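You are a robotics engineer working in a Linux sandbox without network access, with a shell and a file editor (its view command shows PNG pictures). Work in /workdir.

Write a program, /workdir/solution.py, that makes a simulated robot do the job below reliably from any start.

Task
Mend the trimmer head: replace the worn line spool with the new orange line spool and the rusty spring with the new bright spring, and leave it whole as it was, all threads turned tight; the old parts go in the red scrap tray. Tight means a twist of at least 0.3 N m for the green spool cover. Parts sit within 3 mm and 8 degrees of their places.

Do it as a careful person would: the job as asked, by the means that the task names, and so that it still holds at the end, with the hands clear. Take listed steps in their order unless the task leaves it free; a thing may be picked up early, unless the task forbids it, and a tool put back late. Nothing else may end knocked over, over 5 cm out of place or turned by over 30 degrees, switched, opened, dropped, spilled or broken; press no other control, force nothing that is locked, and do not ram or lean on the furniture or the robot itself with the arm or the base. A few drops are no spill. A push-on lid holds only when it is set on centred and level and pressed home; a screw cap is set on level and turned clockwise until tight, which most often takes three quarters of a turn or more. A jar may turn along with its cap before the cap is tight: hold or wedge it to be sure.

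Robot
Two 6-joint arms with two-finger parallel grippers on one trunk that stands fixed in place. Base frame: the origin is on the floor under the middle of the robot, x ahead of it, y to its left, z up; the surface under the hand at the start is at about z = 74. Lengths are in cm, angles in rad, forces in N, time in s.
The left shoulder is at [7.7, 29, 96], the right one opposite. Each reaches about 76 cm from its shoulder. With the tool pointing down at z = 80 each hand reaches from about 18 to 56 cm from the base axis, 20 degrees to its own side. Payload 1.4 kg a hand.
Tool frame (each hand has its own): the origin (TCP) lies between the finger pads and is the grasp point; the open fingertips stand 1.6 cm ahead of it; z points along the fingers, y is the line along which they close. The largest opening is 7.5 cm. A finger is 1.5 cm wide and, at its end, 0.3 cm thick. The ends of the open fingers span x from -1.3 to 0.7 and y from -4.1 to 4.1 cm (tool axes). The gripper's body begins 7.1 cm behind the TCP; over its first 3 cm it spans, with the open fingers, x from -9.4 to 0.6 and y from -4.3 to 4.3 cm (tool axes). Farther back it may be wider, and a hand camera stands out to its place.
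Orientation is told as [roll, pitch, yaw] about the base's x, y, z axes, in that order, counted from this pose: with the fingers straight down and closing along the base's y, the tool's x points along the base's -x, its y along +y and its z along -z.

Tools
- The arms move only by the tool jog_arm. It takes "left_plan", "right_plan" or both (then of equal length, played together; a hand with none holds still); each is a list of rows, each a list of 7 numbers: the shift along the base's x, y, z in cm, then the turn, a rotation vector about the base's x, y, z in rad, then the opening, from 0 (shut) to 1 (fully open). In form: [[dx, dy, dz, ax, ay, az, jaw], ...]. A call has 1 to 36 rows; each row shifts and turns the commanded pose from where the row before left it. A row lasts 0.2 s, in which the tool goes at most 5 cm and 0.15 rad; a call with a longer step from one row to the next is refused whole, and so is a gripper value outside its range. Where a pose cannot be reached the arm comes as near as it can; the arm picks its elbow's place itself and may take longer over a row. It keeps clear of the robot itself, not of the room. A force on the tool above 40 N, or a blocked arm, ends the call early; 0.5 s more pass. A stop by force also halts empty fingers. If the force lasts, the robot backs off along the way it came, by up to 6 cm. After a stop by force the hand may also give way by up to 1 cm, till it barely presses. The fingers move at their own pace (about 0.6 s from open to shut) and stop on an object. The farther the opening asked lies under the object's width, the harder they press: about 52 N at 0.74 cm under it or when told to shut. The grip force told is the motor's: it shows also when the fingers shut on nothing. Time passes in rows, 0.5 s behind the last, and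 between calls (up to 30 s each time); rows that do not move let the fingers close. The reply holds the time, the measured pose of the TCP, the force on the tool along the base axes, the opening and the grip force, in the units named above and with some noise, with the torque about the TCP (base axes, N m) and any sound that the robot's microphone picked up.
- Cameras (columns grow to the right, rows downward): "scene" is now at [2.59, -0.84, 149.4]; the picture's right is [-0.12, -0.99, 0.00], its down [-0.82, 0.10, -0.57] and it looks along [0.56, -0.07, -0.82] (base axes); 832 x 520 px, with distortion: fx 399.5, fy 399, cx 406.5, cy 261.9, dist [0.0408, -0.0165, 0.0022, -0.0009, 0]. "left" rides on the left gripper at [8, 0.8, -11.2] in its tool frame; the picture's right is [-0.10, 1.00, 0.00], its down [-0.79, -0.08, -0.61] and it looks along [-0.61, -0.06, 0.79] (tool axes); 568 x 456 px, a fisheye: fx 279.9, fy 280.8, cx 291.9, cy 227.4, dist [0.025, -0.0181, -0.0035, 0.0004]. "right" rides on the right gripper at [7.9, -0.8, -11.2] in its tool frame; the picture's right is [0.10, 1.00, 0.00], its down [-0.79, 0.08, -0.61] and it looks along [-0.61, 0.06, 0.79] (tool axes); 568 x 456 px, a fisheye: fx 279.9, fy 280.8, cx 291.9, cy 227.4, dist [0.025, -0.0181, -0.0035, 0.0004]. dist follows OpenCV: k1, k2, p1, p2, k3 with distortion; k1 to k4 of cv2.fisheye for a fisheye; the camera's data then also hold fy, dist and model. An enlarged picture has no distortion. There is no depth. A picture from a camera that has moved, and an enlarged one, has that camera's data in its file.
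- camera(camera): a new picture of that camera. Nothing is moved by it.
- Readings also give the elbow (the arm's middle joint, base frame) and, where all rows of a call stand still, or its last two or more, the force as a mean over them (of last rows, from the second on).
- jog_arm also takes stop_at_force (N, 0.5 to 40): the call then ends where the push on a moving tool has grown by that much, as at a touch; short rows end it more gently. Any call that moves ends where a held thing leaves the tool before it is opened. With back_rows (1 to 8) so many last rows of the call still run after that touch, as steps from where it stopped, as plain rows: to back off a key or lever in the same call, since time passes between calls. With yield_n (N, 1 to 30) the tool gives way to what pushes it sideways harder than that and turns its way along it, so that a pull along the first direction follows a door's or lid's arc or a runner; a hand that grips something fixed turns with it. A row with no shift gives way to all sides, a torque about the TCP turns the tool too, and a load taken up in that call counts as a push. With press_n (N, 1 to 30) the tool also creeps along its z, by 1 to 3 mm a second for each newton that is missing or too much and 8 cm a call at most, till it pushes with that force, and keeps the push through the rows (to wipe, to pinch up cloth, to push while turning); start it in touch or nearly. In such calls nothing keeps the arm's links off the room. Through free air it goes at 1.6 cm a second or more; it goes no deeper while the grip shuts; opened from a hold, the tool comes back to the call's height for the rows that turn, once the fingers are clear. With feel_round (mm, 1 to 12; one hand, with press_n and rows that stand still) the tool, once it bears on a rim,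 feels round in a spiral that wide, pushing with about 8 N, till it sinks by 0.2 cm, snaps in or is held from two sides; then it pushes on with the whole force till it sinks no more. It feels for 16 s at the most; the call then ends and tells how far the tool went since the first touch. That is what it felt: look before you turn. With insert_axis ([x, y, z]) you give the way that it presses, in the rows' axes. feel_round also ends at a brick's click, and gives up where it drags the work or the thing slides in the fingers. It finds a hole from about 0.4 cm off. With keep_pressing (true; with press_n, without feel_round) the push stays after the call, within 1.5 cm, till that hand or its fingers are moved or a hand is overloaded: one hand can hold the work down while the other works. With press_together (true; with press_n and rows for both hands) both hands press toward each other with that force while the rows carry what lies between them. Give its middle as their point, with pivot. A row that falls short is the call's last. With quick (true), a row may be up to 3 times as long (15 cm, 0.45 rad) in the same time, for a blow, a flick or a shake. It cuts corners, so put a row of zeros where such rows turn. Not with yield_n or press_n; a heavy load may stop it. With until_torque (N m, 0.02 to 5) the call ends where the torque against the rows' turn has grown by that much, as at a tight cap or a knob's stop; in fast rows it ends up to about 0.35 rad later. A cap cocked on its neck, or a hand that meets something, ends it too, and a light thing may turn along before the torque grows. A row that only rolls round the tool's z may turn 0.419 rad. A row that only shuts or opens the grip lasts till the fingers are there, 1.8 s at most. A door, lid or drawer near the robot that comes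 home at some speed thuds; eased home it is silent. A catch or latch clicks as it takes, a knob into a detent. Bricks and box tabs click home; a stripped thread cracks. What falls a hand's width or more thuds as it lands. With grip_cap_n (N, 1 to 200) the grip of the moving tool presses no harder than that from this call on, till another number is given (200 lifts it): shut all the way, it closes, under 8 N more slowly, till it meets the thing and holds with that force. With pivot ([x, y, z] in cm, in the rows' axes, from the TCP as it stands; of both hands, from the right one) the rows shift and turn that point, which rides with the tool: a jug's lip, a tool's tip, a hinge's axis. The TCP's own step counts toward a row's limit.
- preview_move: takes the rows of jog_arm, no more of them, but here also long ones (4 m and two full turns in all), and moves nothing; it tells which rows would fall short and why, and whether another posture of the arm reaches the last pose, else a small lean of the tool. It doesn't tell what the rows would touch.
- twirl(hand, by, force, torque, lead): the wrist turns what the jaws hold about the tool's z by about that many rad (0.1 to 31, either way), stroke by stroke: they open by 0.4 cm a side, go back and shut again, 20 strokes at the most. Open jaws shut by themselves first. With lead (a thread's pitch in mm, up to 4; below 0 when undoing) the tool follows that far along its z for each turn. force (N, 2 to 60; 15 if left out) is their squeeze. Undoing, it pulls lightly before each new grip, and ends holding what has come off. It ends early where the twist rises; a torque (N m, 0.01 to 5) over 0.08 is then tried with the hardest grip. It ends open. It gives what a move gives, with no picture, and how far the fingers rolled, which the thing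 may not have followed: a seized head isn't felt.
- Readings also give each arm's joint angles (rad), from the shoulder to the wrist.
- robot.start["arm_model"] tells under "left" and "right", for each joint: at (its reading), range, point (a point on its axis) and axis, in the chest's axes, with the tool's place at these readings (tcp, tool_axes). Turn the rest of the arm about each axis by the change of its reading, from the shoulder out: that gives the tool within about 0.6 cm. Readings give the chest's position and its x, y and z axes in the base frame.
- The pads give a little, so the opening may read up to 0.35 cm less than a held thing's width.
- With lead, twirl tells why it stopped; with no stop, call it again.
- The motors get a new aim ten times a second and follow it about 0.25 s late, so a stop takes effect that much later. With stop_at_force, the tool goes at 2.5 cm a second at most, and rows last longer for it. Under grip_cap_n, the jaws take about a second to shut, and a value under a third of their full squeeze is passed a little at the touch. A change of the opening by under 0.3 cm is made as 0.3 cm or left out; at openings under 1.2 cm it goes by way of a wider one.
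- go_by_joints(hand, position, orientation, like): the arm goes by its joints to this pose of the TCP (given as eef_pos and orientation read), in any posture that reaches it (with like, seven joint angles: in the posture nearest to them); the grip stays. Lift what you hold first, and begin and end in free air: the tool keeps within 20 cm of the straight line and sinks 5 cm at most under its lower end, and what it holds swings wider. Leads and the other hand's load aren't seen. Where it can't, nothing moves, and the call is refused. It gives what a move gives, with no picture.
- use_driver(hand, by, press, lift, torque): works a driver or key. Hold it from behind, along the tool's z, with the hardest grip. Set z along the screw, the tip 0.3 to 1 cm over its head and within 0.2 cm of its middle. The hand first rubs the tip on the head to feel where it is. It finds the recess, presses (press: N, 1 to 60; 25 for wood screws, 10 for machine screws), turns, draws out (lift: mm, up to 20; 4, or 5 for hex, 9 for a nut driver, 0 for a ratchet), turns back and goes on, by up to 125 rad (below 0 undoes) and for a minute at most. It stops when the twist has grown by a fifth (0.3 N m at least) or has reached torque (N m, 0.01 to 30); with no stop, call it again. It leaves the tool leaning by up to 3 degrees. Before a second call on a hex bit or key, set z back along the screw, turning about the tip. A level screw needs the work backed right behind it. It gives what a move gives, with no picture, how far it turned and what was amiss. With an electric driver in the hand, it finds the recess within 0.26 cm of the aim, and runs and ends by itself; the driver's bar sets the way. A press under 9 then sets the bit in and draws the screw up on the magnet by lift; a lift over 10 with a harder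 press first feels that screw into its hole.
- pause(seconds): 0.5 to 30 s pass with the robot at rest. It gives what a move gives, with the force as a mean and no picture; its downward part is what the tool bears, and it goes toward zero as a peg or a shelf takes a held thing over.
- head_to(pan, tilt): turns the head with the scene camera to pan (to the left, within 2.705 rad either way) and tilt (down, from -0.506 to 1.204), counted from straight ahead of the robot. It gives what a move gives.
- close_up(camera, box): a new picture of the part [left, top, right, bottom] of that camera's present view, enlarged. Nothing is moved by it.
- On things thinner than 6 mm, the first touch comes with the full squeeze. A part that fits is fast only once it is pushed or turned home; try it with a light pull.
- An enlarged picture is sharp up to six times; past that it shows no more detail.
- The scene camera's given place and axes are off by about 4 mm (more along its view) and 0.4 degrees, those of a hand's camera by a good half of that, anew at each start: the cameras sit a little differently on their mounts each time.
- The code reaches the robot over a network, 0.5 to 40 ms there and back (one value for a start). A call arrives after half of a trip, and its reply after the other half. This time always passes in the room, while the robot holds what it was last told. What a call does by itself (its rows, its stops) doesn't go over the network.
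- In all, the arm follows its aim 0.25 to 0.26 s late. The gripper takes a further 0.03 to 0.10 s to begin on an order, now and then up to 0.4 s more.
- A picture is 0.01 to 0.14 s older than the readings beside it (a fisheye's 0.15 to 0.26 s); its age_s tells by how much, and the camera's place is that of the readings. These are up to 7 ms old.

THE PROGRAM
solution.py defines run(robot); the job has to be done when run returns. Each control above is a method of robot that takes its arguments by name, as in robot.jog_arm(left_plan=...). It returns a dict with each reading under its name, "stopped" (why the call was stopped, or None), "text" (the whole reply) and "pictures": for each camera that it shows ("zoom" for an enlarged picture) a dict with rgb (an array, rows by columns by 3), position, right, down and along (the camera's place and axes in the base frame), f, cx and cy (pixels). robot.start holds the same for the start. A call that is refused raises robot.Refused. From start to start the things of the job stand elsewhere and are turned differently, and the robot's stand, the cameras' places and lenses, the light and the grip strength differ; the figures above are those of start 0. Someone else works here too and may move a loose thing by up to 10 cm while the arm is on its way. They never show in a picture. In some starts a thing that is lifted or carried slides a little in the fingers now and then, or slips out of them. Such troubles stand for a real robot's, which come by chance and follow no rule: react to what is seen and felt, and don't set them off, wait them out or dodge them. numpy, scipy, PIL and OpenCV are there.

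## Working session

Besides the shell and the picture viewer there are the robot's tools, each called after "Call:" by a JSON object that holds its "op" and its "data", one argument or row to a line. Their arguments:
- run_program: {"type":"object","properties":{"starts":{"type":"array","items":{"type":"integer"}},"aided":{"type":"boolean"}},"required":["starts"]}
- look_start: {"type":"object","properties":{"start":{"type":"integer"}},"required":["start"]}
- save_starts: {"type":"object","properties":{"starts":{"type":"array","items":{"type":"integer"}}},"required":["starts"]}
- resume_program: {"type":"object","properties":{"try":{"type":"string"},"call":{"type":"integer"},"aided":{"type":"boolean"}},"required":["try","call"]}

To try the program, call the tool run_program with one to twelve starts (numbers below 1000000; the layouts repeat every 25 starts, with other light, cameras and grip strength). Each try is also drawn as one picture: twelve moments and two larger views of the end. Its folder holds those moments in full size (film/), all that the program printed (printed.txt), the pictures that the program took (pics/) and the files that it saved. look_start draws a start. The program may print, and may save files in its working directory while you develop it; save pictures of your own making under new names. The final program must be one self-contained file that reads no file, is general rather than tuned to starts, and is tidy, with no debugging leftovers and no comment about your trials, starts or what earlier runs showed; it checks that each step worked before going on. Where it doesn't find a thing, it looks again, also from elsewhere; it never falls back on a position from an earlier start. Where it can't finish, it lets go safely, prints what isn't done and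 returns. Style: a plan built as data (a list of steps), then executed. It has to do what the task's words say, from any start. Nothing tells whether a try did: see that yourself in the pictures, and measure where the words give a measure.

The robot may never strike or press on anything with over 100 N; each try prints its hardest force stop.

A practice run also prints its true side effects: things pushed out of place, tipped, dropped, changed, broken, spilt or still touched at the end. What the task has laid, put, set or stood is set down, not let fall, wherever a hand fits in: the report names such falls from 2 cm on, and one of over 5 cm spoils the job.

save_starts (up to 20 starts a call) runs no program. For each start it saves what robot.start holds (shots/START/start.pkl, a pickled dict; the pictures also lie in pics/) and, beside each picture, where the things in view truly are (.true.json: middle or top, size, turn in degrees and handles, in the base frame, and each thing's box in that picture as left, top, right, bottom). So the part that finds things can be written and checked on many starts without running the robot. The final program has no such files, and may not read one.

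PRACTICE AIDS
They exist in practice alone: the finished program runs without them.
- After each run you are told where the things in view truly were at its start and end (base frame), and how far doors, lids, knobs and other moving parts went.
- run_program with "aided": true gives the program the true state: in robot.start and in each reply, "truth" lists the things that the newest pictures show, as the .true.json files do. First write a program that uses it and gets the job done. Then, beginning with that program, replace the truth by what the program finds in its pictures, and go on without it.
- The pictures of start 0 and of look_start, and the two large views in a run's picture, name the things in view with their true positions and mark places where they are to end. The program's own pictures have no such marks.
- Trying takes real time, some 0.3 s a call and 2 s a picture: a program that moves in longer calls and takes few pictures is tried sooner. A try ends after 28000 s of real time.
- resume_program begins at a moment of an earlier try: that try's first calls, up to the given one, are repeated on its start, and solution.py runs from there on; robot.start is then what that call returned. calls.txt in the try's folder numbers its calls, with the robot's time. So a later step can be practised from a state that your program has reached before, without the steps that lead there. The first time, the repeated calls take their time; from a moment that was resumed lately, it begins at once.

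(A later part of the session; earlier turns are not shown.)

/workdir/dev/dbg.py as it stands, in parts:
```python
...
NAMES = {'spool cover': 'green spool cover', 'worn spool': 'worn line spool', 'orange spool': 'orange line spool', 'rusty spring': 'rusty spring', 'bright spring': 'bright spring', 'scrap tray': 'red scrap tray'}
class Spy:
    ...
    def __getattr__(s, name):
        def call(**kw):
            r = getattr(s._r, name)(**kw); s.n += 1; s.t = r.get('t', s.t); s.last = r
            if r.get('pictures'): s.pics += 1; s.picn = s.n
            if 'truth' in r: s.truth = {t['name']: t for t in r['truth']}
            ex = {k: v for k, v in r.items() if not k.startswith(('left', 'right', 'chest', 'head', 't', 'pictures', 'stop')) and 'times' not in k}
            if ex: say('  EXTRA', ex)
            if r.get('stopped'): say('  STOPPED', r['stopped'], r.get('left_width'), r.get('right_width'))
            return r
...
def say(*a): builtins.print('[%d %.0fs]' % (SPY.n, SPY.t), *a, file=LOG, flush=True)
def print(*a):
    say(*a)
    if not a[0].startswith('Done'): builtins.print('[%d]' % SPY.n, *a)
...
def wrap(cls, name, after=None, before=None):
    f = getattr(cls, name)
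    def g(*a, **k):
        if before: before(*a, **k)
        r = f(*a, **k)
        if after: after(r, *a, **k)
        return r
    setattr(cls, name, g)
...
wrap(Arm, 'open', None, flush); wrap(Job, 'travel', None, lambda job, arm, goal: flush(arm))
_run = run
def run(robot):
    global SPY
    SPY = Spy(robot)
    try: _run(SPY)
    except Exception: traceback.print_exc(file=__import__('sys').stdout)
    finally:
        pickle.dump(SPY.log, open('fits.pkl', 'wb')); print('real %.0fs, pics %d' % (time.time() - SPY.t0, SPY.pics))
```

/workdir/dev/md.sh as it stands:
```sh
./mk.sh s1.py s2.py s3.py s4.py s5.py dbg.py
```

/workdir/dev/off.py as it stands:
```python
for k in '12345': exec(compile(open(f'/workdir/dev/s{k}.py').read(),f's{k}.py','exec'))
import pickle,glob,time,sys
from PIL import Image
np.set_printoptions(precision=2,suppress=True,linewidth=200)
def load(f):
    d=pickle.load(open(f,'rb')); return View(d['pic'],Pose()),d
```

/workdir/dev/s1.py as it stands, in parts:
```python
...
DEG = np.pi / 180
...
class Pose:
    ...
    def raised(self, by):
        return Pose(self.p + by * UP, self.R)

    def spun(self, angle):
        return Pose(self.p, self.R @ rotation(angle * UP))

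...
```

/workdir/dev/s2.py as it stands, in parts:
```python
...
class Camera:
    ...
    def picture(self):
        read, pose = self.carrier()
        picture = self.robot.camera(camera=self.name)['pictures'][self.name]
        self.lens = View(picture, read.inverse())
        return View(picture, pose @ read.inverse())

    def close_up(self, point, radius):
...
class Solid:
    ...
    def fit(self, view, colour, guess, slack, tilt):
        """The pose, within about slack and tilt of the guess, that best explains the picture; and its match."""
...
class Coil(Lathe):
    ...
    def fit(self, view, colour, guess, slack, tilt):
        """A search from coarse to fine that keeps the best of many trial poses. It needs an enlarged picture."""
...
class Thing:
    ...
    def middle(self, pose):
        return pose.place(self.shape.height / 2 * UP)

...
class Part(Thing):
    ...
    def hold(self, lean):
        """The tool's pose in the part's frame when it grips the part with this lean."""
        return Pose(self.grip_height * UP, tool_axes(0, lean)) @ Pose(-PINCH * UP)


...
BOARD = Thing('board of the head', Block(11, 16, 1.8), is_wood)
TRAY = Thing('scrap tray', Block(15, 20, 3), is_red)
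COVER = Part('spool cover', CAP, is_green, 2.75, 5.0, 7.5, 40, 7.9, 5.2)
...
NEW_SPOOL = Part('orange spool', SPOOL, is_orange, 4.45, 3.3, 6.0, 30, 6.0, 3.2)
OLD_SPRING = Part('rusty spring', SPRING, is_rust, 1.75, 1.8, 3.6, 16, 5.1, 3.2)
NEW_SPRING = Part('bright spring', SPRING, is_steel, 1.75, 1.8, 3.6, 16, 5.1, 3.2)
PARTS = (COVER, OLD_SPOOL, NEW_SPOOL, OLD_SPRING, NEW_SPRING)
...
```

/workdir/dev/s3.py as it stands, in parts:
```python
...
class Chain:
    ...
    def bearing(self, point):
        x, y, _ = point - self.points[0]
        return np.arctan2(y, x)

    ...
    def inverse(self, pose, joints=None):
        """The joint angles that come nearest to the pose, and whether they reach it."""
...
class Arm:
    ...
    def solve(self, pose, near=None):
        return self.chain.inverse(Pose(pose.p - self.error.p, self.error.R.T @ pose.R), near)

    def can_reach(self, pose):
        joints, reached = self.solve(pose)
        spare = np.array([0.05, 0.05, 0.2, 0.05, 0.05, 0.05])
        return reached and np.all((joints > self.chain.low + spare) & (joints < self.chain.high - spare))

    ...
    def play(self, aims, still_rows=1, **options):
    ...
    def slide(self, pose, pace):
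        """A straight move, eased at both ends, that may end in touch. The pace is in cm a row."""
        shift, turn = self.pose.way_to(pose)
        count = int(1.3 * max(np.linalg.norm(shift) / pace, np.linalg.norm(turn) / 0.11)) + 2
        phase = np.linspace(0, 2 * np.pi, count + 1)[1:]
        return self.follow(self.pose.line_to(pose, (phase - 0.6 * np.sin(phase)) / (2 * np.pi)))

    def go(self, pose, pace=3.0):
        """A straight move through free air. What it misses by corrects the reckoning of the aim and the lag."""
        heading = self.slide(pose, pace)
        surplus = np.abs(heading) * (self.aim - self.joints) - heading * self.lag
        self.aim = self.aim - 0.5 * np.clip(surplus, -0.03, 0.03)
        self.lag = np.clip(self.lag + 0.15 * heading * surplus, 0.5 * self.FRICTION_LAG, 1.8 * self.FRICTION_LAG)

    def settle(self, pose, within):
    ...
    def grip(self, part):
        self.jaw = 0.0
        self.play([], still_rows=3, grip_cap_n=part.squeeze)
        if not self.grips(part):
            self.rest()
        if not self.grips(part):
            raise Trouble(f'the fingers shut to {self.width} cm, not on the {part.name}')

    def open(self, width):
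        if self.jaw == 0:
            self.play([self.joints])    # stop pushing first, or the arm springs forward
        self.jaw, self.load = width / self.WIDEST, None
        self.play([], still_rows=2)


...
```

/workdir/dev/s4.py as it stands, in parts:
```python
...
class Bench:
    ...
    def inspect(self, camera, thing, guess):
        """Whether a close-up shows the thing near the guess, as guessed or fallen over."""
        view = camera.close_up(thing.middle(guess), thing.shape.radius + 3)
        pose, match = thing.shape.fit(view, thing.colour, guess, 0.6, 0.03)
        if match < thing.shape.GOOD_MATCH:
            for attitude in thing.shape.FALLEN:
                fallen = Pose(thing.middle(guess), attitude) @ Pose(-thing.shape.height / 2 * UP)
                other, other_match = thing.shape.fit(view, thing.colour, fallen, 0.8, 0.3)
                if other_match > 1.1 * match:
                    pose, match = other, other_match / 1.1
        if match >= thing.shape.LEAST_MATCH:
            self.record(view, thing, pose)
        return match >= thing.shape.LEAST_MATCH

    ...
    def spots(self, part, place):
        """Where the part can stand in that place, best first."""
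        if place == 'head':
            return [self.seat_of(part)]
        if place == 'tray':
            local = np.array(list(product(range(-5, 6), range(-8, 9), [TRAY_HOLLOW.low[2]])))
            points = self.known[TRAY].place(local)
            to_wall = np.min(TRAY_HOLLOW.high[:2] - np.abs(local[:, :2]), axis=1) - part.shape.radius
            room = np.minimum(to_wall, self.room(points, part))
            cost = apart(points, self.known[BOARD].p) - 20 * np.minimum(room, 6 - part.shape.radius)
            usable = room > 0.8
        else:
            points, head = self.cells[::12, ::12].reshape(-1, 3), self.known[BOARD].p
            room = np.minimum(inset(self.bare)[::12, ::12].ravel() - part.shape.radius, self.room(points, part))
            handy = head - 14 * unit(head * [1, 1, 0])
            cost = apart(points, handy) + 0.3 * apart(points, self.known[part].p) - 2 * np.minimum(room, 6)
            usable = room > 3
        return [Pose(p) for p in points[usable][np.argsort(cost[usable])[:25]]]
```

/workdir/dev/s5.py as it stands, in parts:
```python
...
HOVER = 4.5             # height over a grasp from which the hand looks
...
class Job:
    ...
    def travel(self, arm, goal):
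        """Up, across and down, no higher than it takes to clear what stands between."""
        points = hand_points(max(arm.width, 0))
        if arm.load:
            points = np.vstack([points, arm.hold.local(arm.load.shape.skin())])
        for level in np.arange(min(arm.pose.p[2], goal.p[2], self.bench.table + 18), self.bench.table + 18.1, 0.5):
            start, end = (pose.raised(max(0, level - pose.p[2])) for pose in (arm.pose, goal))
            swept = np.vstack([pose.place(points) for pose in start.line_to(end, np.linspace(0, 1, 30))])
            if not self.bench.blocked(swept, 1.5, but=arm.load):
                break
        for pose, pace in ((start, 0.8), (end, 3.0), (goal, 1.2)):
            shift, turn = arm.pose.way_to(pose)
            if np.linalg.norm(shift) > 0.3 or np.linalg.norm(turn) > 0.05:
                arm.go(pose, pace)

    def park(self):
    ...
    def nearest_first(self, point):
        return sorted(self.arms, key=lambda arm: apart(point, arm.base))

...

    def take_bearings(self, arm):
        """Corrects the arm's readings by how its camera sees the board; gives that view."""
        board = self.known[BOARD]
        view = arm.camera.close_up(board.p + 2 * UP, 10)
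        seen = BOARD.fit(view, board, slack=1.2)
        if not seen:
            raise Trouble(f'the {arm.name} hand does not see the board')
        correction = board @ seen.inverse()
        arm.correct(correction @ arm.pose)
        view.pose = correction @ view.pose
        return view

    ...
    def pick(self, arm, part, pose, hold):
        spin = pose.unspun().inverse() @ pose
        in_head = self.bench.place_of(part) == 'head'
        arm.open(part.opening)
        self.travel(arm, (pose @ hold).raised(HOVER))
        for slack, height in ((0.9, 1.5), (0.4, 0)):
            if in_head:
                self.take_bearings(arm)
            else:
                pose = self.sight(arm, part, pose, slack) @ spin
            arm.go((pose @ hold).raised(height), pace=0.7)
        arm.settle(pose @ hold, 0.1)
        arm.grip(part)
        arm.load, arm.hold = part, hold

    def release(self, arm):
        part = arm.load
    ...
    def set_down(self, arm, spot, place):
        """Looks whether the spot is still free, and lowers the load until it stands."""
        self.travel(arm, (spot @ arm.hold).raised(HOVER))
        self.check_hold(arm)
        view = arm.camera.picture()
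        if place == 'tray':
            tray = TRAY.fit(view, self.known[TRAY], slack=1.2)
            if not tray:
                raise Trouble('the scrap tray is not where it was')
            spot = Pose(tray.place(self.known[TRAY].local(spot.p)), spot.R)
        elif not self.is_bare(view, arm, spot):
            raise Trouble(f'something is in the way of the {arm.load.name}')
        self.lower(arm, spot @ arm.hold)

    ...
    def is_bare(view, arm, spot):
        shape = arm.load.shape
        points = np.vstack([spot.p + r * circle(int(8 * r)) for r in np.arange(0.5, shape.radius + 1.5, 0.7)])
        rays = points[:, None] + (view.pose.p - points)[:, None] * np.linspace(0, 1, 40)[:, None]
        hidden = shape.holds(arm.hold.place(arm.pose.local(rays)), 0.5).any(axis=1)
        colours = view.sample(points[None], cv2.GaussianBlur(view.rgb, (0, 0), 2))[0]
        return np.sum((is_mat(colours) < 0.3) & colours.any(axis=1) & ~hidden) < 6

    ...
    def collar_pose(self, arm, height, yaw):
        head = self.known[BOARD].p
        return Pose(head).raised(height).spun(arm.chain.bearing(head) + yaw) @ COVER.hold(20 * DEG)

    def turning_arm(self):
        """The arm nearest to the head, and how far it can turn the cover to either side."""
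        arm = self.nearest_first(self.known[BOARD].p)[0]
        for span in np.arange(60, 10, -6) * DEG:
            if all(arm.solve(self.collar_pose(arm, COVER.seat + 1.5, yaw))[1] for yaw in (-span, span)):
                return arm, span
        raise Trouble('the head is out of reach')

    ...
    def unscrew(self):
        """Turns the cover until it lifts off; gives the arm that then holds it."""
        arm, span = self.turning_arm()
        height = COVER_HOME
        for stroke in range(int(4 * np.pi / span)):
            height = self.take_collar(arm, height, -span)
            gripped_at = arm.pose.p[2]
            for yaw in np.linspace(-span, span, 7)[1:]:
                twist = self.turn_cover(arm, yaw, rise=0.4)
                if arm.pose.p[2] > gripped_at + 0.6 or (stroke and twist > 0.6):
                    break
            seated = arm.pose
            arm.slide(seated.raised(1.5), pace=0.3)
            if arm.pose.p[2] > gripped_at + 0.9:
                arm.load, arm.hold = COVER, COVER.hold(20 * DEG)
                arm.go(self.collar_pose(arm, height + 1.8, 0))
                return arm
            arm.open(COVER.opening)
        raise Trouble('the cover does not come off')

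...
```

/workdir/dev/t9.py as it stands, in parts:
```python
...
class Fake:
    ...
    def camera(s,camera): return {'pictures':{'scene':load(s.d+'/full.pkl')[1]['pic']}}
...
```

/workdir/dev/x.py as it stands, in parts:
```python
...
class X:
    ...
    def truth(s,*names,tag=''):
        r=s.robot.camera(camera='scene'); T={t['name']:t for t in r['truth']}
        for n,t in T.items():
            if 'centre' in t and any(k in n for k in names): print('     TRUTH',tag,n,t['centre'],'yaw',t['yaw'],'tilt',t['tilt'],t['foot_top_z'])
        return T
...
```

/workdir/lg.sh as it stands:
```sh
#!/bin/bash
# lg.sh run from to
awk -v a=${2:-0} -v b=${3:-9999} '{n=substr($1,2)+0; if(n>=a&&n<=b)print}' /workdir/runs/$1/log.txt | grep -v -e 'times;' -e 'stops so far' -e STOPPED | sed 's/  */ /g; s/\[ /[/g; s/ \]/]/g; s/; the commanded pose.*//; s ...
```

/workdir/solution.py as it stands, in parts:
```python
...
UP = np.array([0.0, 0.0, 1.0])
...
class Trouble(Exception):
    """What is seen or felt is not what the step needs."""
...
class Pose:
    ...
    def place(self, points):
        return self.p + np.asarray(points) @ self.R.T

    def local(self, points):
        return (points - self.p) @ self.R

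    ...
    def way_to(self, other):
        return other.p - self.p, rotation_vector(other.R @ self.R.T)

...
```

```bash
cd /workdir/dev && cat > t11.py <<'E'
exec(open('off.py').read())
class Fake:
    def __init__(s,n): s.start=pickle.load(open('/workdir/shots/%d/start.pkl'%n,'rb'))
job=Job(Fake(0))
print([pickle.load(open('/workdir/shots/%d/start.pkl'%n,'rb'))['chest position'] for n in range(6)])
print(job.arms[0].chain.low, job.arms[0].chain.high)
for y in (13,3,-7,-12,-17):
    head=np.array([51,y,74.]); arm=job.nearest_first(head)[0]
    for lean in (15,20,25,30):
        o=[]
        for h in (5.2,6.7,9.7):
            ok=[yaw for yaw in range(-90,91,5) if arm.solve(Pose(head).raised(h).spun(arm.chain.bearing(head)+yaw*DEG)@COVER.hold(lean*DEG))[1]]
            ok2=[yaw for yaw in range(-90,91,5) if arm.can_reach(Pose(head).raised(h).spun(arm.chain.bearing(head)+yaw*DEG)@COVER.hold(lean*DEG))]
            o.append((h,(min(ok),max(ok)) if ok else None,(min(ok2),max(ok2)) if ok2 else None))
        print(y,arm.name,lean,o)
head=np.array([51,3,74.]); arm=job.arms[0]
for yaw in (-60,-30,0,30,60): print(yaw,arm.solve(Pose(head).raised(5.2).spun(arm.chain.bearing(head)+yaw*DEG)@COVER.hold(20*DEG))[0])
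E
timeout 300 python3 t11.py
```

```text
[[0.01, -0.01, 96.0], [0.01, 0.0, 96.02], [-0.01, -0.0, 95.99], [0.0, 0.01, 96.0], [-0.01, 0.02, 96.02], [0.0, -0.01, 96.01]]
[-2.55 -1.51  0.4  -1.51  0.06 -2.03] [2.99 2.03 3.02 1.51 3.08 2.03]
13 left 15 [(5.2, (-90, 90), (-90, 90)), (6.7, (-90, 90), (-90, 90)), (9.7, (-90, 90), (-90, 90))]
13 left 20 [(5.2, (-90, 90), (-90, 90)), (6.7, (-90, 90), (-90, 90)), (9.7, (-90, 90), (-90, 90))]
13 left 25 [(5.2, (-90, 90), (-90, 90)), (6.7, (-90, 90), (-90, 90)), (9.7, (-90, 90), (-90, 90))]
13 left 30 [(5.2, (-90, 90), (-90, 90)), (6.7, (-90, 90), (-90, 90)), (9.7, (-90, 90), (-90, 90))]
3 left 15 [(5.2, (-80, 80), (-60, 60)), (6.7, (-70, 70), (-50, 50)), (9.7, (-45, 45), None)]
3 left 20 [(5.2, (-85, 85), (-75, 75)), (6.7, (-80, 80), (-70, 70)), (9.7, (-65, 65), (-55, 55))]
3 left 25 [(5.2, (-85, 85), (-75, 75)), (6.7, (-80, 80), (-75, 75)), (9.7, (-75, 75), (-65, 65))]
3 left 30 [(5.2, (-85, 85), (-80, 80)), (6.7, (-80, 80), (-75, 75)), (9.7, (-75, 75), (-70, 70))]
-7 right 15 [(5.2, (-90, 90), (-90, 90)), (6.7, (-90, 90), (-90, 90)), (9.7, (-90, 90), (-80, 80))]
-7 right 20 [(5.2, (-90, 90), (-90, 90)), (6.7, (-90, 90), (-90, 90)), (9.7, (-85, 85), (-80, 80))]
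-7 right 25 [(5.2, (-90, 90), (-90, 90)), (6.7, (-90, 90), (-90, 90)), (9.7, (-85, 85), (-85, 85))]
-7 right 30 [(5.2, (-90, 90), (-90, 90)), (6.7, (-90, 90), (-90, 90)), (9.7, (-85, 85), (-85, 85))]
-12 right 15 [(5.2, (-90, 90), (-90, 90)), (6.7, (-90, 90), (-90, 90)), (9.7, (-90, 90), (-90, 90))]
-12 right 20 [(5.2, (-90, 90), (-90, 90)), (6.7, (-90, 90), (-90, 90)), (9.7, (-90, 90), (-90, 90))]
-12 right 25 [(5.2, (-90, 90), (-90, 90)), (6.7, (-90, 90), (-90, 90)), (9.7, (-90, 90), (-90, 90))]
-12 right 30 [(5.2, (-90, 90), (-90, 90)), (6.7, (-90, 90), (-90, 90)), (9.7, (-90, 90), (-90, 90))]
-17 right 15 [(5.2, (-90, 90), (-90, 90)), (6.7, (-90, 90), (-90, 90)), (9.7, (-90, 90), (-90, 90))]
-17 right 20 [(5.2, (-90, 90), (-90, 90)), (6.7, (-90, 90), (-90, 90)), (9.7, (-90, 90), (-90, 90))]
-17 right 25 [(5.2, (-90, 90), (-90, 90)), (6.7, (-90, 90), (-90, 90)), (9.7, (-90, 90), (-90, 90))]
-17 right 30 [(5.2, (-90, 90), (-90, 90)), (6.7, (-90, 90), (-90, 90)), (9.7, (-90, 90), (-90, 90))]
-60 [ 0.51  1.07  0.8   1.11  1.26 -1.05]
-30 [ 0.52  0.97  0.99  0.88  1.39 -0.51]
0 [ 0.54  0.94  1.05  0.8   1.57 -0.  ]
30 [0.56 0.97 0.99 0.88 1.75 0.51]
60 [0.57 1.07 0.8  1.11 1.88 1.05]
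```

```bash
cd /workdir/dev && python3 - <<'E'
import re
def sub(f,a,b):
    s=open(f).read(); assert s.count(a)==1,(f,a,s.count(a)); open(f,'w').write(s.replace(a,b))
sub('s2.py',"is_rust, 1.75, 1.8, 3.6, 16,","is_rust, 1.75, 1.8, 3.6, 30,")
sub('s2.py',"is_steel, 1.75, 1.8, 3.6, 16,","is_steel, 1.75, 1.8, 3.6, 30,")
sub('s4.py','''        pose, match = thing.shape.fit(view, thing.colour, guess, 0.6, 0.03)
        if match < thing.shape.GOOD_MATCH:
            for attitude in thing.shape.FALLEN:
                fallen = Pose(thing.middle(guess), attitude) @ Pose(-thing.shape.height / 2 * UP)
                other, other_match = thing.shape.fit(view, thing.colour, fallen, 0.8, 0.3)
                if other_match > 1.1 * match:
                    pose, match = other, other_match / 1.1
''','''        trials = [(guess, 0.6, 0.03, 1.0), (guess, 1.2, 0.03, 1.0)]
        trials += [(Pose(thing.middle(guess), attitude) @ Pose(-thing.shape.height / 2 * UP), 0.8, 0.3, 0.8)
                   for attitude in thing.shape.FALLEN]
        pose, match = guess, 0.0
        for trial, slack, tilt, odds in trials:
            other, other_match = thing.shape.fit(view, thing.colour, trial, slack, tilt)
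            if odds * other_match > match:
                pose, match = other, odds * other_match
            if match >= thing.shape.GOOD_MATCH:
                break
''')
sub('s5.py','''            if np.linalg.norm(shift) > 0.3 or np.linalg.norm(turn) > 0.05:
                arm.go(pose, pace)
''','''            if np.linalg.norm(shift) > 0.3 or np.linalg.norm(turn) > 0.05:
                arm.go(pose, pace)
''')
sub('s3.py','''        heading = self.slide(pose, pace)
''','''        heading = self.slide(pose, pace)
        if np.linalg.norm(self.pose.p - pose.p) > 2:
            self.play([self.joints])
            raise Trouble(f'something holds the {self.name} hand back')
''')
sub('s5.py','''    def take_bearings(self, arm):
        """Corrects the arm's readings by how its camera sees the board; gives that view."""
        board = self.known[BOARD]
        view = arm.camera.close_up(board.p + 2 * UP, 10)
        seen = BOARD.fit(view, board, slack=1.2)
        if not seen:
            raise Trouble(f'the {arm.name} hand does not see the board')
        correction = board @ seen.inverse()
''','''    def take_bearings(self, arm, landmark=BOARD):
        """Corrects the arm's readings by how its camera sees the landmark; gives that view."""
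        pose = self.known[landmark]
        view = arm.camera.close_up(pose.p + 2 * UP, 10) if landmark is BOARD else arm.camera.picture()
        seen = landmark.fit(view, pose, slack=1.2)
        if not seen:
            raise Trouble(f'the {arm.name} hand does not see the {landmark.name} where it was')
        correction = pose @ seen.inverse()
''')
sub('s5.py','''        view = arm.camera.picture()
        if place == 'tray':
            tray = TRAY.fit(view, self.known[TRAY], slack=1.2)
            if not tray:
                raise Trouble('the scrap tray is not where it was')
            spot = Pose(tray.place(self.known[TRAY].local(spot.p)), spot.R)
        elif not self.is_bare(view, arm, spot):
''','''        if place == 'tray':
            self.take_bearings(arm, TRAY)
        elif not self.is_bare(arm.camera.picture(), arm, spot):
''')
sub('s5.py','''        arm.grip(part)
        arm.load, arm.hold = part, hold
''','''        arm.grip(part)
        arm.load, arm.hold = part, hold
        arm.go(arm.pose.raised(3), pace=0.35)
''')
sub('s5.py','''        for span in np.arange(60, 10, -6) * DEG:
            if all(arm.solve(self.collar_pose(arm, COVER.seat + 1.5, yaw))[1] for yaw in (-span, span)):
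                return arm, span
''','''        for span in np.arange(72, 10, -6) * DEG:
            if all(arm.solve(self.collar_pose(arm, COVER.seat + HOVER, yaw))[1] for yaw in (-span, span)):
                return arm, span
''')
sub('s5.py','''                arm.go(self.collar_pose(arm, height + 1.8, 0))
''','''                arm.go(seated.raised(HOVER), pace=0.4)
''')
sub('dbg.py','''_run = run
''','''MOVES = []
import sys
def played(r, arm, aims, still_rows=1, **k):
    f = sys._getframe(2); names = []
    while f and len(names) < 4:
        if f.f_code.co_name not in ('g', '<lambda>'): names.append(f.f_code.co_name)
        f = f.f_back
    MOVES.append(dict(n=SPY.n, t=SPY.t, arm=arm.name, by=names, aims=np.array(aims), aim=arm.aim.copy(), q=arm.joints.copy(), lag=arm.lag.copy(), p=arm.pose.p, read=arm.read.p, w=arm.width, T=arm.torque, F=SPY.last[arm.name + '_contact_force'], truth={k: (v.get('centre'), v.get('yaw'), v.get('tilt')) for k, v in SPY.truth.items() if k in NAMES.values()}))
wrap(Arm, 'play', played); wrap(Arm, 'rest', lambda r, arm: played(r, arm, []))
N0 = [0]
def off(arm, pose): s, t = pose.way_to(arm.pose); return '%s %.1f' % (s, np.linalg.norm(t) / DEG)
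def before_settle(arm, pose, within): N0[:] = SPY.n, off(arm, pose)
wrap(Arm, 'settle', lambda r, arm, pose, within: say('  settle', N0[1], '->', off(arm, pose), 'in', SPY.n - N0[0]), before_settle)
_run = run
''')
sub('dbg.py',"pickle.dump(SPY.log, open('fits.pkl', 'wb'));","pickle.dump(SPY.log, open('fits.pkl', 'wb')); pickle.dump(MOVES, open('moves.pkl', 'wb'));")
sub('dbg.py',"print('real %.0fs, pics %d' % (time.time() - SPY.t0, SPY.pics))","print('real %.0fs, cpu %.0fs, pics %d' % (time.time() - SPY.t0, time.process_time(), SPY.pics))")
sub('dbg.py',"say('  STOPPED', r['stopped'], r.get('left_width'), r.get('right_width'))","say('  STOP', r['stopped'][:90], r.get('left_width'), r.get('right_width'), {k[:8]: (v.get('centre'), v.get('tilt')) for k, v in s.truth.items() if k in NAMES.values()})")
E
./md.sh && timeout 60 python3 -c "exec(open('/workdir/solution.py').read())" && rm -f log.txt && echo ok
```

```text
ok
```

Call:
{"op": "run_program", "data": {
  "starts": [4,8,13,14],
  "aided": true
}}

```text
start 4: the program ran to its end; ended at 792 s after 488 calls; force stops 0; side effects: none; picture: runs/022_start4/film.png
truly, at the start (base frame, cm): bright spring middle [50.2, 47.2, 75.4], turned 24.0 degrees; orange line spool middle [40.1, 18.5, 76.9], turned -143.0 degrees; green spool cover middle [51.0, 13.0, 80.2], turned -90.0 degrees; worn line spool middle [51.0, 13.0, 80.1], turned -90.0 degrees; trimmer scrap top [54.5, -25.0, 74.4], turned -90.0 degrees; red scrap tray middle [54.5, -25.0, 75.5], turned -90.0 degrees
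truly, at the end (base frame, cm): orange line spool middle [51.0, 12.9, 80.1], turned -146.0 degrees; green spool cover middle [51.0, 13.0, 80.2], turned -22.0 degrees; worn line spool middle [54.2, -22.0, 77.3], turned -125.0 degrees; rusty spring middle [53.3, -29.9, 75.8], turned -135.0 degrees; trimmer scrap top [54.5, -25.0, 74.4], turned -90.0 degrees
[488] real 730s, cpu 35s, pics 92

start 8: the program ran to its end; ended at 445 s after 237 calls; force stops 0; side effects: none; picture: runs/022_start8/film.png
truly, at the start (base frame, cm): bright spring middle [45.5, 16.7, 75.4], turned -89.0 degrees; orange line spool middle [72.1, 34.7, 76.9], turned -40.0 degrees; green spool cover middle [51.0, 3.0, 80.2], turned -90.0 degrees; worn line spool middle [51.0, 3.0, 80.1], turned -90.0 degrees; trimmer scrap top [54.5, -35.0, 74.4], turned -90.0 degrees; red scrap tray middle [54.5, -35.0, 75.5], turned -90.0 degrees
truly, at the end (base frame, cm): bright spring middle [45.5, 16.7, 75.4], turned -89.0 degrees; orange line spool middle [72.1, 34.7, 76.9], turned -40.0 degrees; green spool cover middle [36.7, 2.7, 75.6], turned -94.0 degrees; worn line spool middle [53.9, -32.3, 77.3], turned -130.0 degrees; rusty spring middle [51.0, 2.9, 78.6], turned -91.0 degrees; trimmer scrap top [54.5, -35.0, 74.4], turned -90.0 degrees
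[99] Trouble in "unscrew the cover and set it aside": something holds the left hand back
[203] Trouble in "put the rusty spring in the scrap tray": no hand can take the rusty spring from where it is to the tray
[211] Trouble in "put the rusty spring in the scrap tray": no hand can take the rusty spring from where it is to the tray
[219] Trouble in "put the rusty spring in the scrap tray": no hand can take the rusty spring from where it is to the tray
[227] Trouble in "put the rusty spring in the scrap tray": no hand can take the rusty spring from where it is to the tray
[235] Trouble in "put the rusty spring in the scrap tray": no hand can take the rusty spring from where it is to the tray
[237] Not done: put the rusty spring in the scrap tray; set the bright spring on its post; set the orange spool over the spring; set the cover on and screw it tight; take the hands away and look the work over
[237] real 482s, cpu 115s, pics 70

start 13: the program ran to its end; ended at 808 s after 513 calls; force stops 0; side effects: none; picture: runs/022_start13/film.png
truly, at the start (base frame, cm): bright spring middle [40.9, -4.3, 75.4], turned -93.0 degrees; orange line spool middle [62.7, 23.4, 76.9], turned 7.0 degrees; green spool cover middle [51.0, -12.0, 80.2], turned -90.0 degrees; worn line spool middle [51.0, -12.0, 80.1], turned -90.0 degrees; trimmer scrap top [54.5, -50.0, 74.4], turned -90.0 degrees; red scrap tray middle [54.5, -50.0, 75.5], turned -90.0 degrees; leaflet middle [73.1, -13.8, 87.3], turned -97.0 degrees
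truly, at the end (base frame, cm): orange line spool middle [51.0, -12.0, 80.1], turned -31.0 degrees; green spool cover middle [51.0, -12.0, 80.2], turned -26.0 degrees; worn line spool middle [53.9, -46.6, 77.3], turned -128.0 degrees; rusty spring middle [52.9, -55.1, 75.8], turned -141.0 degrees; trimmer scrap top [54.5, -50.0, 74.4], turned -90.0 degrees; red scrap tray middle [54.5, -50.0, 75.5], turned -90.0 degrees
[513] real 736s, cpu 36s, pics 95

start 14: the program ran to its end; ended at 867 s after 556 calls; force stops 0; side effects: none; picture: runs/022_start14/film.png
truly, at the start (base frame, cm): bright spring middle [36.0, 5.4, 75.4], turned -64.0 degrees; orange line spool middle [55.1, 3.8, 76.9], turned -108.0 degrees; green spool cover middle [51.0, -17.0, 80.2], turned -90.0 degrees; worn line spool middle [51.0, -17.0, 80.1], turned -90.0 degrees; trimmer scrap top [54.5, -55.0, 74.4], turned -90.0 degrees; red scrap tray middle [54.5, -55.0, 75.5], turned -90.0 degrees
truly, at the end (base frame, cm): bright spring middle [51.0, -17.0, 78.6], turned -96.0 degrees; orange line spool middle [51.1, -17.0, 80.1], turned -130.0 degrees; green spool cover middle [51.0, -17.0, 80.2], turned -29.0 degrees; worn line spool middle [53.5, -52.0, 77.3], turned -133.0 degrees; rusty spring middle [53.1, -60.4, 75.8], turned -138.0 degrees; trimmer scrap top [54.5, -55.0, 74.4], turned -90.0 degrees; red scrap tray middle [54.5, -55.0, 75.5], turned -90.0 degrees
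[312] Trouble in "set the orange spool over the spring": the right arm was stopped: stopped in row 9 (right hand): the held thing left the tool; the commanded pose is now the measured one
[556] real 789s, cpu 38s, pics 104
```

```bash
cd /workdir; ./lg.sh 022_start8 85 125 | grep -v ' S ' | cut -c1-150; echo; ./lg.sh 022_start8 195 204 | cut -c1-150; echo; ./lg.sh 022_start14 300 330 | cut -c1-200; ls runs/022_start8/pics | sed -n 38,48p
```

```text
[85 139s] fit#19 H board m0.57 [51.18 3.78 74.59] d [-0.01 -0.02 -0.01] ax [-0. -0.1] 
[85 139s] fit#19 H spool cover m0.84 [51.23 3.89 80.34] d [0.03 0.09 0.12] ax [0.1 0.] ([51.0, 3.0, 80.6], -29.0, 0)
[87 142s] settle [-0.14 -0.19 0.09] 0.7 -> [-0.05 -0.05 0.07] 0.6 in 1
[88 144s] grip [51.42 3.89 82.13] 4.98 ([51.0, 3.0, 80.6], -29.0, 0)
[95 160s] slid, short by [-0.04 0.06 -1.33]
[95 160s] twists 0.18 0.15 0.17 0.19 0.15 0.16 [51.42 3.24 82.36] ([51.0, 3.0, 80.7], 104.0, 0)
[99 165s] Trouble in "unscrew the cover and set it aside": something holds the left hand back
[111 186s] fit#22 H board m0.76 [51.59 3.4 74.54] d [0.39 -0.41 -0.06] ax [0. 0.1] 
[115 193s] fit#23 H board m0.57 [50.81 4.16 74.65] d [-0.38 0.36 0.05] ax [-0. -0.1] 
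[115 193s] fit#23 H spool cover m0.79 [51.21 3.88 80.41] d [0.01 0.06 0.51] ax [0. 0.4] ([51.0, 3.0, 80.7], 98.0, 0)
[119 197s] settle [0.21 -0.28 0.05] 2.5 -> [0.1 -0.02 0.04] 0.7 in 3
[120 199s] grip [51.23 4.09 82.14] 4.95 ([51.0, 3.0, 80.7], 99.0, 0)

[195 329s] fit#40 S scrap tray m0.73 [55.69 -34.96 73.84] d [0.06 -0.05 -0.09] ax [0.4 0.2] 
[195 329s] Done: put the worn spool in the scrap tray
[198 332s] fit#41 S rusty spring m0.40 [51.46 3.76 78.01] d [0.26 -0.04 -0.29] ax [0.2 -0.] ([51.0, 2.9, 78.6], -91.0, 0)
[199 332s] fit#42 S scrap tray m0.69 [55.71 -34.97 73.81] d [0.02 -0.02 -0.03] ax [0.3 0.1] 
[200 332s] fit#43 S spool cover m0.83 [36.71 3.47 75.6] d [-0.11 0. 0.3] ax [-1. -0.6] ([36.7, 2.7, 75.6], -94.0, 0)
[201 332s] fit#44 S orange spool m0.87 [72.41 35.55 76.67] d [-0.04 -0.01 0.08] ax [-0.5 -0.4] ([72.1, 34.7, 76.9], -40.0, 0)
[202 332s] fit#45 S bright sprin m0.40 [45.78 17.6 75.16] d [-0.06 -0.02 0.05] ax [1.2 0.3] ([45.5, 16.7, 75.4], -89.0, 0)
[203 332s] Trouble in "put the rusty spring in the scrap tray": no hand can take the rusty spring from where it is to the tray

[303 469s] fit#68 H orange spool m0.93 [55.73 3.77 77.37] d [0.15 0.23 0.16] ax [-1.1 -0.6] ([55.1, 3.8, 76.9], -108.0, 0)
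[306 472s] fit#69 H orange spool m0.78 [55.75 3.7 77.35] d [-0. -0.09 -0.02] ax [-0.6 -0.2] ([55.1, 3.8, 76.9], -108.0, 0)
[309 476s] settle [0.12 -0.21 0.36] 0.4 -> [-0.05 -0.06 -0.02] 0.2 in 2
[310 478s] grip [55.46 3.46 79.42] 3.28 ([55.2, 3.7, 76.9], -108.0, 0)
[312 484s] STOP stopped in row 9 (right hand): the held thing left the tool
[312 484s] Trouble in "set the orange spool over the spring": the right arm was stopped: stopped in row 9 (right hand): the held thing left the tool
[318 495s] fit#70 S orange spool m0.95 [55.87 2.11 77.34] d [0.26 -1.47 0.12] ax [-0.5 0.2] ([55.5, 2.4, 76.9], -114.0, 0)
[319 495s] fit#71 S spool cover m0.85 [36.34 -11.19 76.26] d [-0.13 0.04 0.34] ax [-1. 0.3] ([36.1, -11.0, 75.6], -12.0, 0)
[320 495s] LEG orange spool head right lean 29 [55.96 2.11 74.32] [51.51 -17.3 77.52]
[325 506s] fit#73 H orange spool m0.93 [56.29 1.94 77.33] d [0.38 -0.15 0.12] ax [-1.1 -0.5] ([55.5, 2.4, 76.9], -114.0, 0)
[328 509s] fit#74 H orange spool m0.80 [56.18 2.22 77.47] d [-0.12 0.27 0.13] ax [-0.8 -0.3] ([55.5, 2.4, 76.9], -114.0, 0)
[330 512s] settle [0.31 0.25 0.23] 1.0 -> [-0.03 0.03 0.05] 0.1 in 1
038_zoom.png
057_zoom.json
057_zoom.png
079_zoom.json
079_zoom.png
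104_zoom.json
104_zoom.png
128_zoom.json
128_zoom.png
129_scene.json
129_scene.png
```

```bash
cd /workdir && ls -l --time-style=full-iso runs/022_*/solution.py runs/022_*/film.png | awk '{print $7,$9}'; cat > dev/mv.py <<'E'
import pickle,sys,numpy as np
np.set_printoptions(precision=2,suppress=True,linewidth=220)
M=pickle.load(open('/workdir/runs/%s/moves.pkl'%sys.argv[1],'rb'))
key=sys.argv[4] if len(sys.argv)>4 else None
for m in M:
    if int(sys.argv[2])<=m['n']<=int(sys.argv[3]):
        print(m['n'],'%.1f'%m['t'],m['arm'][0],'/'.join(b[:6] for b in m['by'][:3]),m['p'],'lead',((m['aim']-m['q'])*1e3).round().astype(int),'w',m['w'],[v for k,v in m['truth'].items() if key and key in k] or '')
E
python3 dev/mv.py 022_start8 78 102 cover | sed 's/  */ /g'; ./lg.sh 022_start8 186 195 | cut -c1-150
```

```text
00:00:00.000000000 runs/022_start13/film.png
11:23:23.663295954 runs/022_start13/solution.py
00:00:00.000000000 runs/022_start14/film.png
11:23:23.773993148 runs/022_start14/solution.py
00:00:00.000000000 runs/022_start4/film.png
11:23:23.567327250 runs/022_start4/solution.py
00:00:00.000000000 runs/022_start8/film.png
11:23:23.640692066 runs/022_start8/solution.py
78 124.5 l follow/turn_c/unscre [51.28 3.1 81.99] lead [ 12 -9 32 -13 20 10] w 5.04 [([51.0, 3.0, 80.6], -29.0, 0)]
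79 127.1 l follow/slide/unscre [51.26 3.12 82.2 ] lead [ 7 -46 -15 24 8 -4] w 5.04 [([51.0, 3.0, 80.6], -29.0, 0)]
80 128.0 l open/unscre/take_o [51.3 3.1 82.04] lead [ 0 -3 0 4 0 0] w 5.04 [([51.0, 3.0, 80.6], -29.0, 0)]
81 129.2 l open/unscre/take_o [51.36 3.09 82.34] lead [1 3 0 3 0 1] w 7.5 [([51.0, 3.0, 80.6], -29.0, 0)]
82 130.7 l follow/slide/go [51.1 3.27 82.98] lead [ 0 -27 0 8 -2 -5] w 7.5 [([51.0, 3.0, 80.6], -29.0, 0)]
83 137.9 l follow/slide/go [51.49 3.73 83.46] lead [ -8 2 43 -19 -2 -13] w 7.5 [([51.0, 3.0, 80.6], -29.0, 0)]
84 138.9 l carrie/close_/take_b [51.49 3.73 83.46] lead [ -8 12 28 -4 -6 -13] w 7.5 [([51.0, 3.0, 80.6], -29.0, 0)]
86 140.8 l follow/slide/go [51.1 3.81 82.14] lead [ 1 -35 41 -35 16 -9] w 7.5 [([51.0, 3.0, 80.6], -29.0, 0)]
87 141.8 l settle/take_c/unscre [51.19 3.95 82.12] lead [ -2 -25 26 -23 16 -14] w 7.5 [([51.0, 3.0, 80.6], -29.0, 0)]
88 143.7 l grip/take_c/unscre [51.42 3.89 82.13] lead [ -2 -26 28 -15 13 -11] w 4.98 [([51.0, 3.0, 80.6], -29.0, 0)]
89 146.0 l follow/turn_c/unscre [51.26 3.57 82.19] lead [ 2 -36 26 -18 12 28] w 4.98 [([51.0, 3.0, 80.6], -6.0, 0)]
90 148.6 l follow/turn_c/unscre [51.25 3.44 82.19] lead [ 7 -35 23 -12 11 15] w 4.98 [([51.0, 3.0, 80.6], 19.0, 0)]
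91 150.9 l follow/turn_c/unscre [51.27 3.34 82.21] lead [ 10 -43 38 -27 19 18] w 4.95 [([51.0, 3.0, 80.6], 43.0, 0)]
92 153.3 l follow/turn_c/unscre [51.3 3.23 82.15] lead [ 14 -14 39 -23 30 13] w 4.95 [([51.0, 3.0, 80.6], 68.0, 0)]
93 155.4 l follow/turn_c/unscre [51.36 3.2 82.16] lead [ 19 -31 75 -50 39 11] w 4.95 [([51.0, 3.0, 80.7], 92.0, 0)]
94 156.9 l follow/turn_c/unscre [51.46 3.18 82.19] lead [ 18 -33 83 -19 47 152] w 4.98 [([51.0, 3.0, 80.7], 109.0, 0)]
95 159.5 l follow/slide/unscre [51.42 3.24 82.36] lead [ 7 -36 -11 59 17 98] w 5.01 [([51.0, 3.0, 80.7], 104.0, 0)]
96 160.4 l open/unscre/take_o [51.45 3.25 82.18] lead [ 2 7 -23 30 15 83] w 5.01 [([51.0, 3.0, 80.7], 99.0, 0)]
97 162.2 l open/unscre/take_o [51.09 4.02 82.39] lead [ 7 19 -38 9 4 89] w 7.5 [([51.0, 3.0, 80.7], 99.0, 0)]
98 163.7 l follow/slide/go [51.69 3.83 85.4 ] lead [ 6 22 -12 33 7 110] w 7.5 [([51.0, 3.0, 80.7], 99.0, 0)]
99 164.7 l go/take_c/unscre [51.34 4.39 84.07] lead [ 2 -13 -29 22 8 107] w 7.5 [([51.0, 3.0, 80.7], 98.0, 0)]
100 165.7 l let_go/carry_/run [51.38 4.39 84.13] lead [ 2 -12 -28 23 7 113] w 7.5 [([51.0, 3.0, 80.7], 98.0, 0)]
101 166.7 r let_go/carry_/run [ 20.3 -46.97 100.94] lead [-1 2 0 5 -4 -4] w 7.5 [([51.0, 3.0, 80.7], 98.0, 0)]
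102 168.5 l follow/slide/go [51.79 4.42 87.14] lead [ 0 9 -12 30 8 108] w 7.5 [([51.0, 3.0, 80.7], 98.0, 0)]
[186 314s] fit#38 H scrap tray m0.73 [54.73 -34.76 74.73] d [-0.93 0.12 0.8] ax [1.3 1.1] ([54.5, -35.0, 75.5], -90.0, 0)
[187 316s] settle [-0.08 0.04 0.1] 0.5 -> [-0.08 0.04 0.1] 0.5 in 0
[187 316s] slide from [54.55 -31.85 77.02] ([53.8, -32.3, 78.4], -130.0, 0) w 3.27
[188 318s] slid, short by [-0.01 0.05 0.59] [54.62 -31.84 75.91] ([53.9, -32.3, 77.3], -130.0, 0) w 3.27
[188 318s] release [54.62 -31.84 75.91] ([53.9, -32.3, 77.3], -130.0, 0) w 3.27
[191 323s] released
[194 329s] fit#39 S worn spool m0.80 [54.87 -32.03 75.91] d [0.28 -0.18 0.] ax [-0.6 -0.3] ([53.9, -32.3, 77.3], -130.0, 0)
[195 329s] fit#40 S scrap tray m0.73 [55.69 -34.96 73.84] d [0.06 -0.05 -0.09] ax [0.4 0.2] 
[195 329s] Done: put the worn spool in the scrap tray
```

```bash
cd /workdir && grep -rhoi ".\{60\}\(fell short\|falls short\|out of reach\|not reach\|as near as\).\{0,120\}" runs/*/printed.txt | sort | uniq -c | sort -rn | head -5; python3 - <<'E'
import pickle,numpy as np
np.set_printoptions(precision=2,suppress=True,linewidth=220)
M=pickle.load(open('/workdir/runs/022_start8/moves.pkl','rb'))
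for m in M:
    if m['n'] in (77,78,93,94,95): print(m['n'],m['q'],m['aim'],m['T'],m['F'])
    if m['n']==94: print(m['aims'])
E
for s in 4 13 14; do echo == $s; grep -h settle runs/022_start$s/log.txt | sed 's/  */ /g' | awk '{print $NF}' | tr '\n' ' '; echo; grep -h settle runs/022_start$s/log.txt | grep 'in 8' | sed 's/  */ /g'; grep -h twists runs/022_start$s/log.txt | sed 's/  */ /g' | sed -n '1p;6,7p;$p'; done
```

```text
77 [0.55 1.07 0.83 1.05 1.8  0.89] [0.57 1.08 0.81 1.07 1.82 0.91] [-0.51  0.06 -0.19] [-10.5, 10.9, -1.9]
78 [0.56 1.23 0.49 1.36 1.86 1.33] [0.57 1.23 0.52 1.35 1.88 1.34] [-0.68 -0.13 -0.18] [-12.0, 12.0, -2.6]
93 [0.55 1.11 0.72 1.13 1.78 0.89] [0.57 1.08 0.79 1.08 1.82 0.91] [-1.12 -0.2  -0.15] [-15.8, 13.8, -0.5]
94 [0.55 1.27 0.4  1.39 1.84 1.19] [0.57 1.24 0.48 1.37 1.89 1.34] [-0.64 -0.01 -0.16] [-3.1, 3.5, 0.0]
[[0.56 1.14 0.67 1.18 1.81 0.98]
 [0.56 1.16 0.65 1.21 1.83 1.05]
 [0.56 1.17 0.62 1.24 1.84 1.12]
 [0.57 1.19 0.58 1.28 1.86 1.19]
 [0.57 1.21 0.54 1.32 1.87 1.27]
 [0.57 1.24 0.48 1.37 1.89 1.34]]
95 [0.55 1.26 0.42 1.36 1.83 1.09] [0.56 1.22 0.41 1.42 1.85 1.19] [0.06 0.2  0.18] [12.8, -7.2, -2.5]
== 4
1 1 1 1 1 1 0 3 1 6 2 4 8 0 2 4 0 1 7 3 2 3 0 1 2 5 
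[259 428s] settle [-0.23 0.17 -0.26] 0.8 -> [-0.08 0.01 0.06] 0.1 in 8
[45 63s] twists 0.33 0.20 0.19 0.20 0.21 0.18 [51.36 12.4 81.54] ([51.0, 13.0, 80.3], 54.0, 0)
[125 232s] twists 0.14 0.16 0.10 0.11 0.11 [51.09 12.78 86.74] ([50.6, 13.1, 85.7], 25.0, 2)
[373 602s] twists 0.23 0.16 0.18 0.15 0.17 0.20 0.18 0.19 0.21 0.22 0.20 0.17 [51.47 13.14 81.53] ([51.0, 13.0, 80.7], -165.0, 0)
[475 777s] twists 0.75 [51.49 12.98 81.23] ([51.0, 13.0, 80.2], -22.0, 0)
== 13
1 3 0 1 1 0 0 1 1 7 1 2 8 8 1 8 7 8 7 0 0 1 1 4 1 0 0 
[256 416s] settle [-0.06 0.09 -0.3 ] 0.5 -> [-0.13 -0.04 -0.06] 0.1 in 8
[268 426s] settle [-0.15 0.1 -0.07] 0.5 -> [0.12 0.03 0.06] 0.1 in 8
[309 484s] settle [ 0.04 0.24 -0.31] 0.7 -> [ 0.01 -0.03 0.08] 0.2 in 8
[333 504s] settle [ 0.13 -0.07 0.04] 0.2 -> [-0.04 0.21 -0.25] 0.4 in 8
[46 64s] twists 0.46 0.18 0.21 0.22 0.20 0.17 [ 51.66 -13.46 81.93] ([51.0, -12.0, 80.3], 47.0, 0)
[127 231s] twists 0.08 0.10 0.13 0.14 0.07 0.07 [ 51.59 -12.83 85.95] ([50.8, -12.0, 84.3], 45.0, 2)
[402 622s] twists 0.15 0.14 0.14 0.18 0.17 0.16 0.14 0.17 0.14 0.12 0.16 0.13 [ 52.26 -12.02 82.1 ] ([51.0, -12.0, 80.7], -169.0, 0)
[500 792s] twists 0.56 0.74 [ 52.15 -12.12 81.57] ([51.0, -12.0, 80.2], -26.0, 0)
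== 14
0 2 4 7 0 5 0 7 2 1 1 1 8 5 4 0 2 1 8 3 1 2 3 3 5 1 2 3 1 1 2 
[264 423s] settle [-0.03 0.06 0.09] 0.3 -> [-0.28 -0.06 -0.24] 0.4 in 8
[348 537s] settle [-0.41 0.08 -0.25] 0.8 -> [ 0.12 -0.03 -0.07] 0.2 in 8
[43 60s] twists 0.63 0.17 0.20 0.17 0.16 0.14 [ 52.01 -18.09 82.64] ([51.0, -17.0, 80.3], 42.0, 0)
[137 241s] twists 0.09 0.07 0.13 0.12 0.05 0.10 [ 51.73 -18.19 86.61] ([50.6, -17.0, 84.6], 46.0, 1)
[441 676s] twists 0.15 0.16 0.15 0.19 0.18 0.14 0.14 0.18 0.17 0.21 0.19 0.14 [ 50.59 -16.09 82.49] ([51.0, -17.0, 80.7], -172.0, 0)
[542 850s] twists 0.61 0.93 [ 51.11 -17.4 82.01] ([51.0, -17.0, 80.2], -30.0, 0)
```

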